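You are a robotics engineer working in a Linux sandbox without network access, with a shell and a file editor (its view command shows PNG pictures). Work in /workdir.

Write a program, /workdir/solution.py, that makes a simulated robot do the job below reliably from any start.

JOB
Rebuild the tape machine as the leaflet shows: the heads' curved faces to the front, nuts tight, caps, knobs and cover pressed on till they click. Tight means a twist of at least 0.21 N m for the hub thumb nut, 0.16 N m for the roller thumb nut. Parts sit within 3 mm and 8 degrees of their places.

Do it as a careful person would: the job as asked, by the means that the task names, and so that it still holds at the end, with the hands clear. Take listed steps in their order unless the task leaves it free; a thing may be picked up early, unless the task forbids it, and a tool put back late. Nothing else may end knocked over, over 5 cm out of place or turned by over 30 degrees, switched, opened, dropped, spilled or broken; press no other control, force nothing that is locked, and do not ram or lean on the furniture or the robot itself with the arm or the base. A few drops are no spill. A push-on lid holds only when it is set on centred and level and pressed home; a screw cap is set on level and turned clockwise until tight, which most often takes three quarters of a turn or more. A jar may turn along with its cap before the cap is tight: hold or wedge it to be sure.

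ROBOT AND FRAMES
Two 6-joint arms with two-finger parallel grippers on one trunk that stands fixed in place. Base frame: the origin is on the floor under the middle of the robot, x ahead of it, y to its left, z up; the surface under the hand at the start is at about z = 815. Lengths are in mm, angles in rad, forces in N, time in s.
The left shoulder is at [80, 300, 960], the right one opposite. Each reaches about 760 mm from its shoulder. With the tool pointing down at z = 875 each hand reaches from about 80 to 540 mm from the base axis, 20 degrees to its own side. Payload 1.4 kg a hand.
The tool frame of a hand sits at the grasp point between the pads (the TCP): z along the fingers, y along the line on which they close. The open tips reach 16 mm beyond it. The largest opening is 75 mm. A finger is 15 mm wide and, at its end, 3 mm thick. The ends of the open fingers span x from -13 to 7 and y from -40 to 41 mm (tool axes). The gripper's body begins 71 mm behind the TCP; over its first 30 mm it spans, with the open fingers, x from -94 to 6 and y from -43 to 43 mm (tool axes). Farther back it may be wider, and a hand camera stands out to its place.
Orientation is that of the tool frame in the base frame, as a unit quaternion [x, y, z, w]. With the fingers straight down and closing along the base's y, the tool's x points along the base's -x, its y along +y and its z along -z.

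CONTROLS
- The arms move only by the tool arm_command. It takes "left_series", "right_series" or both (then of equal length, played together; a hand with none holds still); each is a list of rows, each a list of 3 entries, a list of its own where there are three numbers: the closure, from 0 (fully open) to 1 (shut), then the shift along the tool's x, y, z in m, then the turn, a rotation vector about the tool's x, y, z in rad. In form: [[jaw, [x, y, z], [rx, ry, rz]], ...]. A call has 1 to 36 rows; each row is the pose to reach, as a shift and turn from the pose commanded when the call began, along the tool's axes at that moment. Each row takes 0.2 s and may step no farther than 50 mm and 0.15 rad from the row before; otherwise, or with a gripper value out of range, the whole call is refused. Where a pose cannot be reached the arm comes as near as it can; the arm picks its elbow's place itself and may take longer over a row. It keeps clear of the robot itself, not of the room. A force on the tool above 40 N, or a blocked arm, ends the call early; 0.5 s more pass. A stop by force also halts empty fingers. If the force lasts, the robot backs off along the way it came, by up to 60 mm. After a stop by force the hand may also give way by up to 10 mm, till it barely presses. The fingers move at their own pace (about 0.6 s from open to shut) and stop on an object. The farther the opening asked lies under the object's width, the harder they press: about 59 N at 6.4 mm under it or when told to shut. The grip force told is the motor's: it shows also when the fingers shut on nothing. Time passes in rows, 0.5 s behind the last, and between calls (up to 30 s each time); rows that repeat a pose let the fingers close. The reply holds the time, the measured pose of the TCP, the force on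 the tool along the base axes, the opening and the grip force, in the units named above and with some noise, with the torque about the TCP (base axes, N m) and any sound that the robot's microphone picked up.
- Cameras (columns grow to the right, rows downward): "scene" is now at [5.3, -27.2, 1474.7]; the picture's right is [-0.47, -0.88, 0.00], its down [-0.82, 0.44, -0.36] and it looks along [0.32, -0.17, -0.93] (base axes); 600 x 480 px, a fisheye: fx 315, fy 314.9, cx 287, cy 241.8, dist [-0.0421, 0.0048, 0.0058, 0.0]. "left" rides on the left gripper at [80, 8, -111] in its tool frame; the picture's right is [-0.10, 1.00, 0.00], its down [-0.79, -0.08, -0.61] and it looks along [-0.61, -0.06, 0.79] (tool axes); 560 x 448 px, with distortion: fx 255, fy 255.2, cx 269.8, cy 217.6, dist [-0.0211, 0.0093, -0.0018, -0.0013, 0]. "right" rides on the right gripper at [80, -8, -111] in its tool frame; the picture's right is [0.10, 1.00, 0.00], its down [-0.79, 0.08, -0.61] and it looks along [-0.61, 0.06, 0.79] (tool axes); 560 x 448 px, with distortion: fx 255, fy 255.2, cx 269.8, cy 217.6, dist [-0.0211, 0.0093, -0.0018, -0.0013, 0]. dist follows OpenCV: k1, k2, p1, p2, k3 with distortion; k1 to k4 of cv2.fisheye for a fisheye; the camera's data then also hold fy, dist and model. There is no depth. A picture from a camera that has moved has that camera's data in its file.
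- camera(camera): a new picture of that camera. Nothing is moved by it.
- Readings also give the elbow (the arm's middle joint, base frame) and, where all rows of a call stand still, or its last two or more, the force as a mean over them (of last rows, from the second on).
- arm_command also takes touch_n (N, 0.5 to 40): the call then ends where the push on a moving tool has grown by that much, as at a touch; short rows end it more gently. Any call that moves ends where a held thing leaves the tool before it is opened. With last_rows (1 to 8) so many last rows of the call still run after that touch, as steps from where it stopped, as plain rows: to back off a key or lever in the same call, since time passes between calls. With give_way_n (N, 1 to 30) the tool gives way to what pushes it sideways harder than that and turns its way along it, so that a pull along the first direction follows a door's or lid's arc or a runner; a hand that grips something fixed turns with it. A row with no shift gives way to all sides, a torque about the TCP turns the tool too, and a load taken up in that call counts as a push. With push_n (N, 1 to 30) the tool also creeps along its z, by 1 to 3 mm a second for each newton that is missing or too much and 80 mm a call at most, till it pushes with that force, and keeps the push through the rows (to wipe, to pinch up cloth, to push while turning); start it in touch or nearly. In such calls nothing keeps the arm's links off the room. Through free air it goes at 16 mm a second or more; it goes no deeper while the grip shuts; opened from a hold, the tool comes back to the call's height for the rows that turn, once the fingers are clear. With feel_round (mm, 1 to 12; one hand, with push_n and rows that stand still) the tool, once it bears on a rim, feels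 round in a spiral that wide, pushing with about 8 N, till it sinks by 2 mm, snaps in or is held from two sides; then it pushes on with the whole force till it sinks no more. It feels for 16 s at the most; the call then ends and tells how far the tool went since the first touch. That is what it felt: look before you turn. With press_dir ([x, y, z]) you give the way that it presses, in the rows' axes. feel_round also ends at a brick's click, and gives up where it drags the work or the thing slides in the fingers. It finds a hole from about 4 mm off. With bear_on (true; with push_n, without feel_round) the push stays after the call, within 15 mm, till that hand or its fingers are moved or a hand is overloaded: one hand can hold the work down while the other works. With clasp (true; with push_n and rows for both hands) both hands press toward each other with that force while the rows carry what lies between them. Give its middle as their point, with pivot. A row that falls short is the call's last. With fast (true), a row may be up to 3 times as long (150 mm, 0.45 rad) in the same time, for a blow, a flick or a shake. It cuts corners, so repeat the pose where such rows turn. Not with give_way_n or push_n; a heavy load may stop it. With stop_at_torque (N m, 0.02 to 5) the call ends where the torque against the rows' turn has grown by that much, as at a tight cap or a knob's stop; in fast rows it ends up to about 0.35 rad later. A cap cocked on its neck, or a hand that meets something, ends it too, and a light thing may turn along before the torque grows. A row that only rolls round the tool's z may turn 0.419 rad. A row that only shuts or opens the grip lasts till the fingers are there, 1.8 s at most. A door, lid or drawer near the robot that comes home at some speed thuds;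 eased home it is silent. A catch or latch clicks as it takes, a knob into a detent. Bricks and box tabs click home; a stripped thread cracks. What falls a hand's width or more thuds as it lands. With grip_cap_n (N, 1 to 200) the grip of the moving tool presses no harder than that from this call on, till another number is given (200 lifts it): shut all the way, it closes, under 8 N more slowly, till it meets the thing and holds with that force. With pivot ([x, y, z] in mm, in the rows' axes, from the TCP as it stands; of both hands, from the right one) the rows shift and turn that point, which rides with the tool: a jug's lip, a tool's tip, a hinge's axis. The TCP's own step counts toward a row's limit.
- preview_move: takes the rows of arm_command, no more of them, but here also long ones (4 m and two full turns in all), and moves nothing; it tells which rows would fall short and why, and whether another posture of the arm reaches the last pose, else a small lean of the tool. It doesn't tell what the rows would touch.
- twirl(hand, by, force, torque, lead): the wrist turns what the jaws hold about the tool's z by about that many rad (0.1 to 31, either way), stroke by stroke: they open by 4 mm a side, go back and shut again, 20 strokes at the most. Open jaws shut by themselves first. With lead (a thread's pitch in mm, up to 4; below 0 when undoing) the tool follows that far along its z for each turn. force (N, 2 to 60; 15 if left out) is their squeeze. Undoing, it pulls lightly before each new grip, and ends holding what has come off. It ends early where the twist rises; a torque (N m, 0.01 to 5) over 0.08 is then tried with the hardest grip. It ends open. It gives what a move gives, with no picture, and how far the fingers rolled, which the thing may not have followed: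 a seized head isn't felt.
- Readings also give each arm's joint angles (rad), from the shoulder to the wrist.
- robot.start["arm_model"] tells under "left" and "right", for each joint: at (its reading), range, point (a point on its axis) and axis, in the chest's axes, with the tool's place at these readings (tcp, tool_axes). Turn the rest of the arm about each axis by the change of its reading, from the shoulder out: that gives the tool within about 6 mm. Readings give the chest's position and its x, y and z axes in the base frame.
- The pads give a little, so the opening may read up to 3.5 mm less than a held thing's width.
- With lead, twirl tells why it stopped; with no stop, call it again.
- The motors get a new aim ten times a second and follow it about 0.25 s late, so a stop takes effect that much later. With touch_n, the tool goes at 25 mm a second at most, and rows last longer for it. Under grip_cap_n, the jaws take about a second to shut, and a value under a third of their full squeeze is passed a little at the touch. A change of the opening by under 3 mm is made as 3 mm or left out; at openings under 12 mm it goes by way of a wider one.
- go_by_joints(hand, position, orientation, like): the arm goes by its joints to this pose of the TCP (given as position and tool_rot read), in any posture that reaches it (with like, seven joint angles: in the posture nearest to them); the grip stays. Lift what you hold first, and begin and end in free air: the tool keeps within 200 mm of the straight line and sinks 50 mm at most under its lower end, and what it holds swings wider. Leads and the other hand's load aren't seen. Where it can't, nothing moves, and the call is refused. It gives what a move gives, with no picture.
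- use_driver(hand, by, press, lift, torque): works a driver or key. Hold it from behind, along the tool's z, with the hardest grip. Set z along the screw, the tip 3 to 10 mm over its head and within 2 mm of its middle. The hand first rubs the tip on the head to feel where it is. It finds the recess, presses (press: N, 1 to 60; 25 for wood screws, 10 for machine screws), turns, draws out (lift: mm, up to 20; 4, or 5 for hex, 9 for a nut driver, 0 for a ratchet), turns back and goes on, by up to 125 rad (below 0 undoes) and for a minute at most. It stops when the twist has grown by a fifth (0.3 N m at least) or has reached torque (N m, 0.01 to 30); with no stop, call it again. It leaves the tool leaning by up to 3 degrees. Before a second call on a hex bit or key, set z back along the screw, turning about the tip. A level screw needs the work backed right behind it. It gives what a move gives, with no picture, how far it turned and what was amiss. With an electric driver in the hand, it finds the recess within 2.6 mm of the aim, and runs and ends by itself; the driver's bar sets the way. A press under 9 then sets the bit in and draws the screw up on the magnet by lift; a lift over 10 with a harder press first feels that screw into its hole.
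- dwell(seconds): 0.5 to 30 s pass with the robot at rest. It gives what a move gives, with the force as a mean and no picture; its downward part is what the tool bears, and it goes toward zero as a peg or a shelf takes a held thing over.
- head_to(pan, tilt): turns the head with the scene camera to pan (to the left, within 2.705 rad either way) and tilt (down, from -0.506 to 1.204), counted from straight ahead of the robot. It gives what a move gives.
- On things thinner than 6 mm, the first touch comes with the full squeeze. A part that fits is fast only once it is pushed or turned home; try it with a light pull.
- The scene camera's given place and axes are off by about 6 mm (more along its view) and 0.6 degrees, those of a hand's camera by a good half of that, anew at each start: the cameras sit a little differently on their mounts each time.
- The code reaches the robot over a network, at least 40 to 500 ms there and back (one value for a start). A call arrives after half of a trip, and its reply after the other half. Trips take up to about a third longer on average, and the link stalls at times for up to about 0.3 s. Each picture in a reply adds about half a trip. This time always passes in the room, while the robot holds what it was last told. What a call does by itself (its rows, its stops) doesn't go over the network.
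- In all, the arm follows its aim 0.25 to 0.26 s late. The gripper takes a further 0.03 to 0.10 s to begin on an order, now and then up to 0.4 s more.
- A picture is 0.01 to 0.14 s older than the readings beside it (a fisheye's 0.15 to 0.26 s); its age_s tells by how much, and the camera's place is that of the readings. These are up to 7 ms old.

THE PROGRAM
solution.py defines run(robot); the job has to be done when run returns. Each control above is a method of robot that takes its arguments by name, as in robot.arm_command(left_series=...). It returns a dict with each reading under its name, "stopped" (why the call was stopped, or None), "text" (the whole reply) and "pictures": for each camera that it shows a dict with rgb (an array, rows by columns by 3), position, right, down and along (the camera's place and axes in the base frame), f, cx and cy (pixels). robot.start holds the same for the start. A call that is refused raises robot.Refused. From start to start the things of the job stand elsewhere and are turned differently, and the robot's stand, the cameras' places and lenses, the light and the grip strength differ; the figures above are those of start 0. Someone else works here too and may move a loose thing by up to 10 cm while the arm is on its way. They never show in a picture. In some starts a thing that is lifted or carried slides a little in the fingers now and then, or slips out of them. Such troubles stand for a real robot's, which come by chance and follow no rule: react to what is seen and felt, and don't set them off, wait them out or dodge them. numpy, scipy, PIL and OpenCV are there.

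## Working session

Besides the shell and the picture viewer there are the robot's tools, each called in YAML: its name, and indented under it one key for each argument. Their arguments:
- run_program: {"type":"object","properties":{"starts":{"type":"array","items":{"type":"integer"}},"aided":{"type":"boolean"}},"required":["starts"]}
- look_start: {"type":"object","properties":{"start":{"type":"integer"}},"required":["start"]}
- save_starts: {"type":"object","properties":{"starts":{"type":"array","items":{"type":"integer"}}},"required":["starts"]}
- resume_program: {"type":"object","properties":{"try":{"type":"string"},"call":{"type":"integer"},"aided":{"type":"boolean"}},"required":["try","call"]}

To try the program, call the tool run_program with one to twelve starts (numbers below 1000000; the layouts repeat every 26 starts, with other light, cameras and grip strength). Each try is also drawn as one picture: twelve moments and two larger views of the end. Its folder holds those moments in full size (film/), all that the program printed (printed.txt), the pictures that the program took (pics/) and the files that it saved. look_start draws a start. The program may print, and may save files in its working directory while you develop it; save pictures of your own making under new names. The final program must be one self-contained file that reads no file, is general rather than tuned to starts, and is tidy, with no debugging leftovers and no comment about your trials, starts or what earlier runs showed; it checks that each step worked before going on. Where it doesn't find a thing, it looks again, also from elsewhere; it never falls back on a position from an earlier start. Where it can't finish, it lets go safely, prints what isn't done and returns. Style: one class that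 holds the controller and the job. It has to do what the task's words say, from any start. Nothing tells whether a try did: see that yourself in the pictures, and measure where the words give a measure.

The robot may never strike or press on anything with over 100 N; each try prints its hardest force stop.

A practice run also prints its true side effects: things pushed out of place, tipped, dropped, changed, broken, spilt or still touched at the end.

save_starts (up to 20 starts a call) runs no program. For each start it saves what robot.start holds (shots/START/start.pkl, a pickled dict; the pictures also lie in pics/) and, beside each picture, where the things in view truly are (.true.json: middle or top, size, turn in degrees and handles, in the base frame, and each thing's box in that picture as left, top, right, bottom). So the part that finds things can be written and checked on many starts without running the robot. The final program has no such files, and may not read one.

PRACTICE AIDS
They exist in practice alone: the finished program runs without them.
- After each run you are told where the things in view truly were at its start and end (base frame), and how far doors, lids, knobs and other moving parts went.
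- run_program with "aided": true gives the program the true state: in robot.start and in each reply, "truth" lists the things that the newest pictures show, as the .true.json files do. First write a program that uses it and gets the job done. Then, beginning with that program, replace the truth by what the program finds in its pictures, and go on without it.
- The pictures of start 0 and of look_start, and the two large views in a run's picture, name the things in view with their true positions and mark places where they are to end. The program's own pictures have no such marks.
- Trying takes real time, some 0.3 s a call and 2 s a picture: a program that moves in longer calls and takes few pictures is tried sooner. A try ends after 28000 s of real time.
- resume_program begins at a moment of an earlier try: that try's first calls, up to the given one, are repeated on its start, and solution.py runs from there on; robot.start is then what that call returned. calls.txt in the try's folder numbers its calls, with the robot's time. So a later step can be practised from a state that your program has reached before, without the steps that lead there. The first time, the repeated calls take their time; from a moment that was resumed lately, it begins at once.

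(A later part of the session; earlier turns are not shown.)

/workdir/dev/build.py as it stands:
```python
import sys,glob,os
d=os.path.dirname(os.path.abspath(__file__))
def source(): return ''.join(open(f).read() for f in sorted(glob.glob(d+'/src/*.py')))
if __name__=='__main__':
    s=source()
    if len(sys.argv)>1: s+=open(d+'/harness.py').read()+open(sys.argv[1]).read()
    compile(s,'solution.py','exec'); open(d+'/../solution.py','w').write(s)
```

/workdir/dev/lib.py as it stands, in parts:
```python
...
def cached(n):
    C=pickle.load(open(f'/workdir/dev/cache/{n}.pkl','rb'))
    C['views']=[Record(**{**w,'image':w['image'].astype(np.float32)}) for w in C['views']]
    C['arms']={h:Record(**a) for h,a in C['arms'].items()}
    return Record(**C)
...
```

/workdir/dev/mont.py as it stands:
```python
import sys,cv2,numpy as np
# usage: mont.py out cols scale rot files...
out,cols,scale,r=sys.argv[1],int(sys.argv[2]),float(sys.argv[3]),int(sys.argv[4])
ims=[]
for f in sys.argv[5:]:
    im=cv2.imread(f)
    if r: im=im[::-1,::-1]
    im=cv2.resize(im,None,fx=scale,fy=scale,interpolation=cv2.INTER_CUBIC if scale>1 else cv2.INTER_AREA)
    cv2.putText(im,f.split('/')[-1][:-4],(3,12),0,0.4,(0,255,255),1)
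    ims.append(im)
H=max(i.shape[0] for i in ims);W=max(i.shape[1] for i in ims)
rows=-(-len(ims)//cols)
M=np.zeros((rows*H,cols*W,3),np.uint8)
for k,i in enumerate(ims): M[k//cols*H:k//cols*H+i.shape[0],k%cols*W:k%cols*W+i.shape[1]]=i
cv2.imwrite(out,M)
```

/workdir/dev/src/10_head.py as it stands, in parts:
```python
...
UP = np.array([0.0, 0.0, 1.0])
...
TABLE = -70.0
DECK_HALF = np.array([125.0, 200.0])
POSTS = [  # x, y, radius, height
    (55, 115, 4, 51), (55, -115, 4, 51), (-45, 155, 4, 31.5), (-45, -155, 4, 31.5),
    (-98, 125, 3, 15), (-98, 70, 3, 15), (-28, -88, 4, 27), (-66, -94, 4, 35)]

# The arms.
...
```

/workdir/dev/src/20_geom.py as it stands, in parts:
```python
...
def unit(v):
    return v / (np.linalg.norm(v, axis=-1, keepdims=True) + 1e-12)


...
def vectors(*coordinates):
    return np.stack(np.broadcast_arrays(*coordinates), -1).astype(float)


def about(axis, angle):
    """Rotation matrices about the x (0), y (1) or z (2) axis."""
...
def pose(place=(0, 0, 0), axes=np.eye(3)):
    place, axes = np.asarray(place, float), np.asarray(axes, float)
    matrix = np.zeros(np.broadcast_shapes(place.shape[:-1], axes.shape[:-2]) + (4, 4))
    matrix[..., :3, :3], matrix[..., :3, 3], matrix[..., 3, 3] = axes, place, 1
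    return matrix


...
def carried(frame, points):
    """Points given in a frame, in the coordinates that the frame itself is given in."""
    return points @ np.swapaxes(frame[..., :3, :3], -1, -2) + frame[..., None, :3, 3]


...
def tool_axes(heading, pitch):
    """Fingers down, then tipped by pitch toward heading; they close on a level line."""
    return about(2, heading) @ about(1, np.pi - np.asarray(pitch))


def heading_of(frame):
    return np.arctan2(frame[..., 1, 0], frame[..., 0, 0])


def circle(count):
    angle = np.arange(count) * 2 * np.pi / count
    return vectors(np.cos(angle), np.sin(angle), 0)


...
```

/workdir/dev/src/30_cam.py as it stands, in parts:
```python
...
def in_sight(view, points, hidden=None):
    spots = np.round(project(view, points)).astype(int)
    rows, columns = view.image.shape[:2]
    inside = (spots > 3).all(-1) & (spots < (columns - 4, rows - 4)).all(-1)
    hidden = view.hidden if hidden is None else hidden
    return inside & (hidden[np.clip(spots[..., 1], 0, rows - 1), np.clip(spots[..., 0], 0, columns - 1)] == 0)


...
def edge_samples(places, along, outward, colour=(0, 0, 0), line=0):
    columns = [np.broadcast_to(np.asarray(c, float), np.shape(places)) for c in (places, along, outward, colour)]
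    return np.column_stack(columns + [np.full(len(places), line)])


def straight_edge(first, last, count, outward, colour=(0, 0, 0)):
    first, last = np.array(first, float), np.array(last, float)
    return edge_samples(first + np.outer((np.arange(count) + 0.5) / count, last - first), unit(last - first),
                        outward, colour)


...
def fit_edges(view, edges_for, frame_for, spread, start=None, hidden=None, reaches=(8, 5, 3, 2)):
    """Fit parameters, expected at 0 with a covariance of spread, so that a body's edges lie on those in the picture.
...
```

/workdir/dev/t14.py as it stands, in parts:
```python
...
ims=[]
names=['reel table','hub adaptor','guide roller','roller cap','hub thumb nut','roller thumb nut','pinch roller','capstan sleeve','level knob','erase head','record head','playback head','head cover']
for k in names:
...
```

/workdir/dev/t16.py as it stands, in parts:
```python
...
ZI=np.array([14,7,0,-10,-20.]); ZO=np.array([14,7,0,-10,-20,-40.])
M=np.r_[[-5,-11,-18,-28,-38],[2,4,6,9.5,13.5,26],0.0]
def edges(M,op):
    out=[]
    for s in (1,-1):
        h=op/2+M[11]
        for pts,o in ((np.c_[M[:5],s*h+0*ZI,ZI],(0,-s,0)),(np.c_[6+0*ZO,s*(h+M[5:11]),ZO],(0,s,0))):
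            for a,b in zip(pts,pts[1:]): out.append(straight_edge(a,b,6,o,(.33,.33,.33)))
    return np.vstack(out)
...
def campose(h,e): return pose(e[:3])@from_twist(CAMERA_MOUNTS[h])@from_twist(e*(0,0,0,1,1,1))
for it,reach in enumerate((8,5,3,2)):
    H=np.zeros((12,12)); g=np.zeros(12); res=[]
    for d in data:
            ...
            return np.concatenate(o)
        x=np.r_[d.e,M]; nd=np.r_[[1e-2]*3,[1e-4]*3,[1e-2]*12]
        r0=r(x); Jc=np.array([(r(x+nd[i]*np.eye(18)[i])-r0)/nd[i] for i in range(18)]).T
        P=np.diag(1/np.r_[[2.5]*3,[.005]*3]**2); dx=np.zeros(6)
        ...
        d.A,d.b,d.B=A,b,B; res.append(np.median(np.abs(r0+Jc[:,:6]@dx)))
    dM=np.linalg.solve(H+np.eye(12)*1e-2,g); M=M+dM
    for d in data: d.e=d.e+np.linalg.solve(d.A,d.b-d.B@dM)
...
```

```bash
cd /workdir/dev; sed -i 's/26\],0.0\]/26],0.5,6.0]/; s/np.c_\[6+0\*ZO/np.c_[M[12]+0*ZO/; s/zeros((12,12)); g=np.zeros(12)/zeros((13,13)); g=np.zeros(13)/; s/\[1e-2\]\*12/[1e-2]*13/; s/np.eye(18)/np.eye(19)/; s/range(18)/range(19)/; s/np.eye(12)/np.eye(13)/; s/M=np.r_\[\[-5,-11,-18,-28,-38\],\[2,4,6,9.5,13.5,26\]/M=np.r_[[-9.6,-16.1,-21.2,-27.4,-34],[2.5,3.74,4.98,6.75,10.8,19.2]/; s/enumerate((8,5,3,2))/enumerate((8,5,3,2,2))/' t16.py; OMP_NUM_THREADS=1 timeout 550 python3 t16.py
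```

```text
8 0.12069204063905112 0.677990886989642 [ -8.26 -14.56 -20.12 -26.27 -32.77   2.13   3.5    4.72   6.5   10.2   18.66   0.55   6.68]
5 0.11124269958026639 0.23954279083389052 [ -8.72 -15.12 -20.47 -26.55 -33.08   2.39   3.63   4.87   6.6   10.52  18.97   0.56   6.71]
3 0.10150664655890301 0.23574254226858601 [ -8.83 -15.28 -20.52 -26.66 -33.18   2.45   3.69   4.93   6.67  10.68  19.09   0.54   6.7 ]
2 0.0996598207990263 0.22788713220712234 [ -8.73 -15.2  -20.45 -26.61 -33.14   2.49   3.72   4.97   6.72  10.74  19.14   0.52   6.65]
2 0.09898922575920174 0.22358910931300016 [ -8.65 -15.13 -20.39 -26.56 -33.1    2.51   3.74   4.99   6.74  10.77  19.17   0.5    6.65]
left mean [ 0.17 -0.26  1.46 -0.03  1.33  0.77] sd [3.22 2.1  3.66 2.83 2.07 2.94] cal mean [ 0.01  0.35 -1.82 -1.   -2.45 -1.39] diff sd [1.12 0.86 2.96 2.47 1.47 2.56]
right mean [-0.17  1.18  2.04  1.96  1.26 -0.75] sd [2.5  2.16 3.03 3.05 2.66 2.84] cal mean [-0.17  0.94 -1.28 -0.29  2.65  1.49] diff sd [1.1  1.12 2.51 2.49 1.21 2.52]
cal sd [0.76 0.82 2.02 2.45 3.63 4.14]
```

```bash
cd /workdir; python3 dev/mont.py /tmp/a.png 3 0.9 1 runs/009_start2/pics/{042_right,043_left,045_right,046_left,049_right,053_left}.png && echo ok
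```

```text
ok
```

View /tmp/a.png

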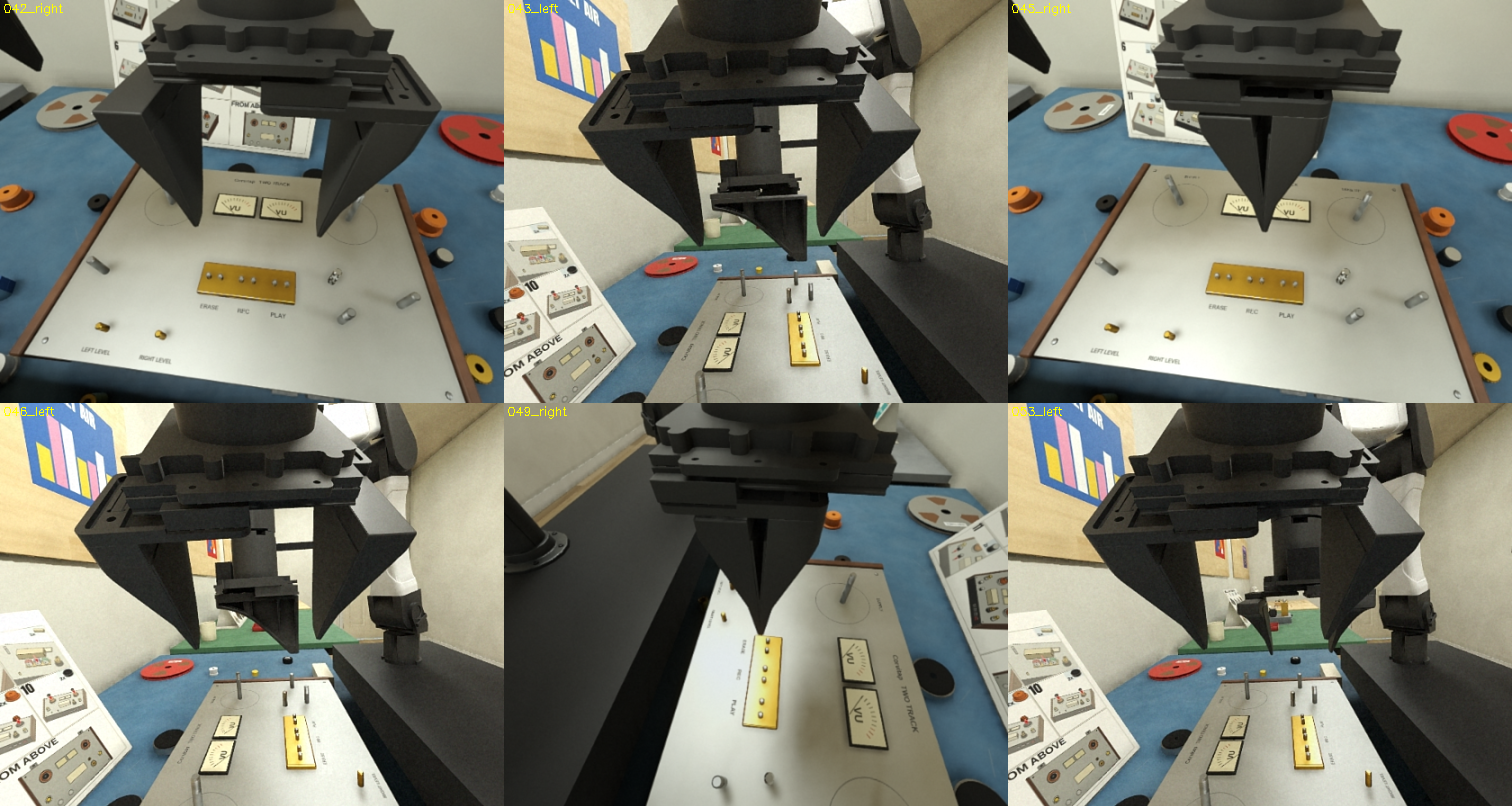

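```bash
cd /workdir/dev; python3 - <<'E'
import re
s=open('src/10_head.py').read()
s=s.replace('''POSTS = [  # x, y, radius, height
    (55, 115, 4, 51), (55, -115, 4, 51), (-45, 155, 4, 31.5), (-45, -155, 4, 31.5),
    (-98, 125, 3, 15), (-98, 70, 3, 15), (-28, -88, 4, 27), (-66, -94, 4, 35)]
''','''SPINDLES, GUIDES, SHAFTS = ((55, 115), (55, -115)), ((-45, 155), (-45, -155)), ((-98, 125), (-98, 70))
CAPSTAN, PINCH_POST = (-28, -88), (-66, -94)
POSTS = [  # places, radius, height
    (SPINDLES, 4, 51), (GUIDES, 4, 31.5), (SHAFTS, 3, 15), ([CAPSTAN], 4, 27), ([PINCH_POST], 4, 35),
    ([(-40, y) for y in (-40, -28, -6, 6, 28, 40)], 2.5, 12)]

# Its parts.  Round ones are stacks of (radius, foot, top), with circles drawn on top; the others are boxes of
# (half depth, half width), a head's with a curved face on its front.
KINDS = {kind.name: kind for kind in (Record(**{"tiers": (), "rings": (), "box": None, "fit": "loose", **fields}) for fields in (
    dict(name="erase head", height=23, box=(11.5, 12)),
    dict(name="record head", height=23, box=(11.5, 12)),
    dict(name="playback head", height=23, box=(11.5, 12)),
    dict(name="pinch roller", height=20, tiers=[(18, 0, 20)], rings=(4.5, 9.5)),
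    dict(name="capstan sleeve", height=24, tiers=[(8, 0, 24)], rings=(4.5,)),
    dict(name="roller thumb nut", height=16, tiers=[(13, 0, 16)], rings=(4.5,), fit="screw", torque=0.16),
    dict(name="head cover", height=34, box=(20.5, 53.5), fit="click"),
    dict(name="guide roller", height=20, tiers=[(14, 0, 2.5), (11, 2.5, 17.5), (14, 17.5, 20)], rings=(4.5,)),
    dict(name="roller cap", height=14, tiers=[(10, 0, 14)], fit="click"),
    dict(name="reel table", height=14, tiers=[(28, 0, 14)], rings=(4.5, 25.5)),
    dict(name="hub adaptor", height=26, tiers=[(24, 0, 4), (19.5, 4, 26)], rings=(4.5,)),
    dict(name="hub thumb nut", height=16, tiers=[(16, 0, 16)], rings=(4.5,), fit="screw", torque=0.21),
    dict(name="level knob", height=20, tiers=[(12, 0, 20)], fit="click")))}
LEAFLET_STEPS = [  # what goes where, and at which height its foot comes to rest
    [("erase head", (-40, 34), 4), ("record head", (-40, 0), 4), ("playback head", (-40, -34), 4)],
    [("pinch roller", PINCH_POST, 0), ("capstan sleeve", CAPSTAN, 0)],
    [("roller thumb nut", PINCH_POST, 20)],
    [("head cover", (-40, 0), 0)],
    *([(name, place, height) for place in places] for name, places, height in (
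        ("guide roller", GUIDES, 0), ("roller cap", GUIDES, 20), ("reel table", SPINDLES, 0),
        ("hub adaptor", SPINDLES, 14), ("hub thumb nut", SPINDLES, 40), ("level knob", SHAFTS, 0)))]
''')
open('src/10_head.py','w').write(s)
E
cat > src/40_models.py <<'E'

# ------------------------------------------------------------------------------------------------------------ solids
# A solid is an upright box with rounded corners: x, y, yaw, half depth, half width, corner radius, foot, top.

def block(x, y, deep, wide, foot, top, yaw=0.0):
    return [x, y, yaw, deep, wide, 0, foot, top]


def cylinder(x, y, radius, foot, top):
    return [x, y, 0, 0, 0, radius, foot, top]


def distances(points, solids, most=20.0):
    """How far points are from the nearest solid, up to a limit; below 0 inside."""
    x, y, z = points.reshape(-1, 3).T.copy()
    nearest = np.full(len(x), float(most))
    for cx, cy, yaw, deep, wide, radius, foot, top in solids:
        reach = np.hypot(deep, wide) + radius + most
        near = np.flatnonzero((z < top + most) & (np.abs(x - cx) < reach) & (np.abs(y - cy) < reach))
        if len(near):
            dx, dy = x[near] - cx, y[near] - cy
            along = np.abs(dx * np.cos(yaw) + dy * np.sin(yaw)) - deep
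            across = np.abs(dy * np.cos(yaw) - dx * np.sin(yaw)) - wide
            gap = corner_distance(corner_distance(along, across) - radius, np.maximum(foot - z[near], z[near] - top))
            nearest[near] = np.minimum(nearest[near], gap)
    return nearest.reshape(points.shape[:-1])


def corner_distance(first, second):
    return np.hypot(np.maximum(first, 0), np.maximum(second, 0)) + np.minimum(np.maximum(first, second), 0)


def unblocked(points, eyes, solids, first=3.0, last=240.0, step=4.0, margin=0.5):
    """Whether the lines of sight from points toward the eyes pass all solids."""
    rays = points[..., None, :] + unit(eyes - points)[..., None, :] * np.arange(first, last, step)[:, None]
    return distances(rays, solids, margin + 1).min(-1) > margin


def machine_solids():
    return ([block(0, 0, 125, 200, TABLE, 1), block(-128, -96, 5, 63, -31, -19), block(-40, 0, 17, 50, 0, 4),
             block(60, 0, 17.5, 57.5, 0, 4)]
            + [cylinder(*place, radius, 0, height) for places, radius, height in POSTS for place in places])


def part_solids(kind, frame):
    x, y, z = frame[:3, 3]
    if kind.box:
        return [block(x, y, *kind.box, z, z + kind.height, heading_of(frame))]
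    return [cylinder(x, y, radius, z + foot, z + top) for radius, foot, top in kind.tiers]


def part_radius(kind):
    return np.hypot(*kind.box) if kind.box else max(tier[0] for tier in kind.tiers)


def part_hull(kind):
    """Points round a part's foot and top."""
    if kind.box:
        steps = np.linspace(-1, 1, 11)
        rim = np.vstack([vectors(*pair, 0) for s in (1, -1) for pair in ((steps, s), (s, steps))]) * (*kind.box, 0)
    else:
        rim = circle(20) * part_radius(kind)
    return np.vstack([rim, rim + kind.height * UP])


# ------------------------------------------------------------------------------------------------------------- parts

def head_outline():
    """A head from above: the corners of its coloured body, and points along its curved face."""
    across = np.linspace(-1, 1, 7)
    return (vectors([-5.5, 11.5, 11.5, -5.5], [12, 12, -12, -12], 0),
            vectors(-11.5 + 6 * np.abs(across) ** 2.4, 11.5 * across, 0))


def prism_edges(corners, foot, top, eye, step, smooth=False):
    """The edges of an upright prism, its corners given clockwise, that are seen from a place."""
    edges, following = [], np.roll(corners, -1, 0)
    outward = unit(np.cross(UP, following - corners))
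    facing = ((eye - corners) * outward).sum(1) > 0
    for first, last, normal, seen, seen_before in zip(corners, following, outward, facing, np.roll(facing, 1)):
        count = max(1, round(np.linalg.norm(last - first) / step))
        edges += [straight_edge(first + z * UP, last + z * UP, count, normal) for z in (top, foot)[:1 + seen]]
        if seen != seen_before or (seen and not smooth):
            edges.append(straight_edge(first + foot * UP, first + top * UP, round((top - foot) / step), unit(first)))
    return edges


def part_edges(kind, eye):
    """The edges of a part that are seen from a place in its own frame."""
    if kind.name == "head cover":
        return np.vstack(prism_edges(vectors([1, 1, -1, -1], [1, -1, -1, 1], 0) * (*kind.box, 0), 0, kind.height, eye, 4))
    if kind.box:
        body, face = head_outline()
        edges = prism_edges(body, 0, kind.height, eye, 2) + [
            straight_edge(a + z * UP, b + z * UP, 2, unit(a + b))
            for a, b in zip(face, face[1:]) for z in (kind.height - 0.5, 0)]
        edges = np.vstack(edges)
        solids = [block(3, 0, 8.5, 12, 0, kind.height), [-7, 0, 0, 0, 5, 4.5, 0, kind.height - 0.5]]
        return edges[unblocked(edges[:, :3], eye, solids, 1.5, 40, 1.5, -0.3)]
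    edges, toward = [], unit(eye * (1, 1, 0))
    for radius, foot, top in kind.tiers:
        ring = circle(int(radius * 2) + 16)
        edges.append(edge_samples(ring * radius + top * UP, np.cross(ring, UP), ring))
        edges.append(edge_samples(ring * radius + foot * UP, np.cross(ring, UP), ring)[ring @ eye > radius])
        for sense in (1, -1):
            out = about(2, sense * np.arccos(min(1, radius / np.hypot(*eye[:2])))) @ toward
            edges.append(straight_edge(out * radius + foot * UP, out * radius + top * UP, int((top - foot) / 2.5), out))
    for radius in kind.rings:
        ring = circle(int(radius * 2) + 8)
        edges.append(edge_samples(ring * radius + kind.height * UP, np.cross(ring, UP), ring))
    edges = np.vstack(edges)
    return edges[unblocked(edges[:, :3], eye, part_solids(kind, np.eye(4)), 1.5, 50, 1.5, -0.2)]


# ----------------------------------------------------------------------------------------------------------- gripper

FINGER = np.array([  # along the tool's z: the x of the finger's sloping edge, and its thickness
    (14, -8.65, 2.5), (7, -15.1, 3.74), (0, -20.4, 5.0), (-10, -26.55, 6.74), (-20, -33.1, 10.8), (-40, -58, 19.2),
    (-52, -95, 27), (-60, -95, 32), (-75, -95, 32)])
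FINGER_FLAT = 6.65
FINGER_TIP = 15.0


def finger_edges(opening):
    """The fingers' outlines as the hand's own camera sees them."""
    edges, (z, x, thick), grey = [], FINGER.T, (0.33, 0.33, 0.33)
    for side in (1, -1):
        pad = opening / 2 + 0.5
        for points, outward in ((vectors(x, side * pad, z)[:5], -side), (vectors(FINGER_FLAT, side * (pad + thick), z)[:6], side)):
            edges += [straight_edge(a, b, 6, (0, outward, 0), grey) for a, b in zip(points, points[1:])]
    return np.vstack(edges)


def gripper_bodies(opening):
    """Convex pieces that cover the gripper in its camera's picture."""
    bodies = [np.array([(x, y, z) for x in (-97, 9) for y in (-48, 48) for z in (-60, -150)], float)]
    for side in (1, -1):
        layers = [[(x, side * (opening / 2 + y), z + (z > 10)) for x in (slope, FINGER_FLAT) for y in (0, thick + 1)]
                  for z, slope, thick in FINGER]
        bodies += [np.array(upper + lower) for upper, lower in zip(layers, layers[1:])]
    return bodies


def gripper_balls(opening):
    """Rows of x, y, z and radius that together stand for the hand."""
    balls = []
    for z in (FINGER_TIP, 10, 5, 0, -6, -12, -20, -29, -40, -52, -62, -74):
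        slope, thick = (np.interp(-z, -FINGER[:, 0], FINGER[:, i]) for i in (1, 2))
        along = np.linspace(slope, FINGER_FLAT, 5 if z > -10 else 7)
        balls += [(x, side * (opening / 2 + y), z, 0) for side in (1, -1) for x in along
                  for y in ((0, thick) if x in (slope, FINGER_FLAT) or z > 0 else (thick,))]
    balls += [(x, y, z, 14) for x in np.linspace(-83, -6, 5) for y in np.linspace(-32, 32, 4) for z in (-76, -94)]
    balls += [(-44, 0, z, 36) for z in (-125, -160, -195)] + [(80, 0, -115, 20), (55, 0, -118, 14), (30, 0, -118, 14)]
    return np.array(balls, float)


def grasp_pose(kind, heading, pitch, lean=0.0, shift=0.0):
    """The tool's pose in a part's frame: the pads as far down its side as they should go."""
    axes = tool_axes(heading, pitch) @ about(0, lean)
    lowest = FINGER_TIP * np.cos(pitch) + np.maximum(FINGER_FLAT * np.sin(pitch), FINGER[0, 1] * np.sin(pitch))
    tips = {"hub adaptor": 9.0, "guide roller": 0.5, "head cover": 16.0}.get(kind.name, max(3.0, kind.height - 15.0))
    return pose(vectors(np.cos(heading), np.sin(heading), 0) * np.asarray(shift - 1 - 7 * pitch)[..., None]
                + vectors(0, 0, lowest + max(tips, 2.0) + np.abs(np.sin(lean)) * grip_width(kind) * 0.7), axes)


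def grip_width(kind):
    return 2 * (kind.tiers[-1][0] if kind.tiers else kind.box[kind.name != "head cover"])
E
cat > t17.py <<'E'
from lib import *
import collections
# refine dims of parts from survey views
R=collections.defaultdict(list)
for n in range(0,24):
    C=cached(n); S=machine_solids()
    for t in C.truth:
        if t['name'] not in KINDS: continue
        k=KINDS[t['name']]; F=pose(np.r_[t['centre'][:2],TABLE],about(2,np.radians(t['yaw']+90)))
        for v in C.views:
            if v.fisheye or not v.located: continue
            e=v.pose[:3,3]; hull=carried(F,part_hull(k))
            if np.linalg.norm(e-F[:3,3])>420 or not in_sight(v,hull).all() or not unblocked(hull,e,S).all(): continue
            sp=np.diag([2.5,2.5,.3,.1 if k.box else 1e-4])**2
            ff=lambda x:F@pose(x[...,:3],about(2,x[...,3]))
            fit=fit_edges(v,lambda eye:part_edges(k,eye),ff,sp,reaches=(3,2,2))
            R[k.name].append(np.r_[fit.values,fit.share])
for k,r in R.items():
    r=np.array(r); print(f'{k:18s}',len(r),'mean',r.mean(0),'sd',r.std(0))
E
OMP_NUM_THREADS=1 timeout 550 python3 t17.py
```

```text
hub adaptor        33 mean [ 0.27  0.01 -0.04 -0.    0.49] sd [1.49 1.14 0.04 0.   0.18]
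guide roller       62 mean [-0.23 -0.23 -0.01  0.    0.64] sd [1.66 1.59 0.04 0.   0.26]
erase head         25 mean [-0.39 -0.06 -0.05  0.01  0.78] sd [1.45 1.72 0.04 0.03 0.24]
record head        34 mean [-0.67  0.73 -0.05 -0.01  0.76] sd [1.3  1.16 0.03 0.03 0.21]
playback head      37 mean [-0.84  0.65 -0.04  0.01  0.67] sd [1.48 1.21 0.03 0.05 0.23]
hub thumb nut      49 mean [-0.13  1.01 -0.02 -0.    0.5 ] sd [1.53 1.43 0.03 0.   0.16]
level knob         45 mean [-0.22  0.81 -0.02 -0.    0.56] sd [1.22 1.2  0.01 0.   0.19]
roller cap         44 mean [-0.27  0.58 -0.02 -0.    0.62] sd [2.28 2.05 0.04 0.   0.26]
head cover         10 mean [ 0.09  0.47 -0.04  0.    0.59] sd [1.57 1.62 0.08 0.   0.15]
pinch roller       22 mean [-0.22  0.43 -0.03 -0.    0.46] sd [1.17 0.89 0.04 0.   0.15]
roller thumb nut   28 mean [ 0.38  0.33  0.   -0.    0.33] sd [0.96 1.23 0.01 0.   0.12]
reel table         23 mean [ 0.26  0.16 -0.07  0.    0.58] sd [0.95 1.84 0.08 0.   0.11]
capstan sleeve     29 mean [-0.09  0.13 -0.02 -0.    0.54] sd [0.8  0.93 0.02 0.   0.21]
```

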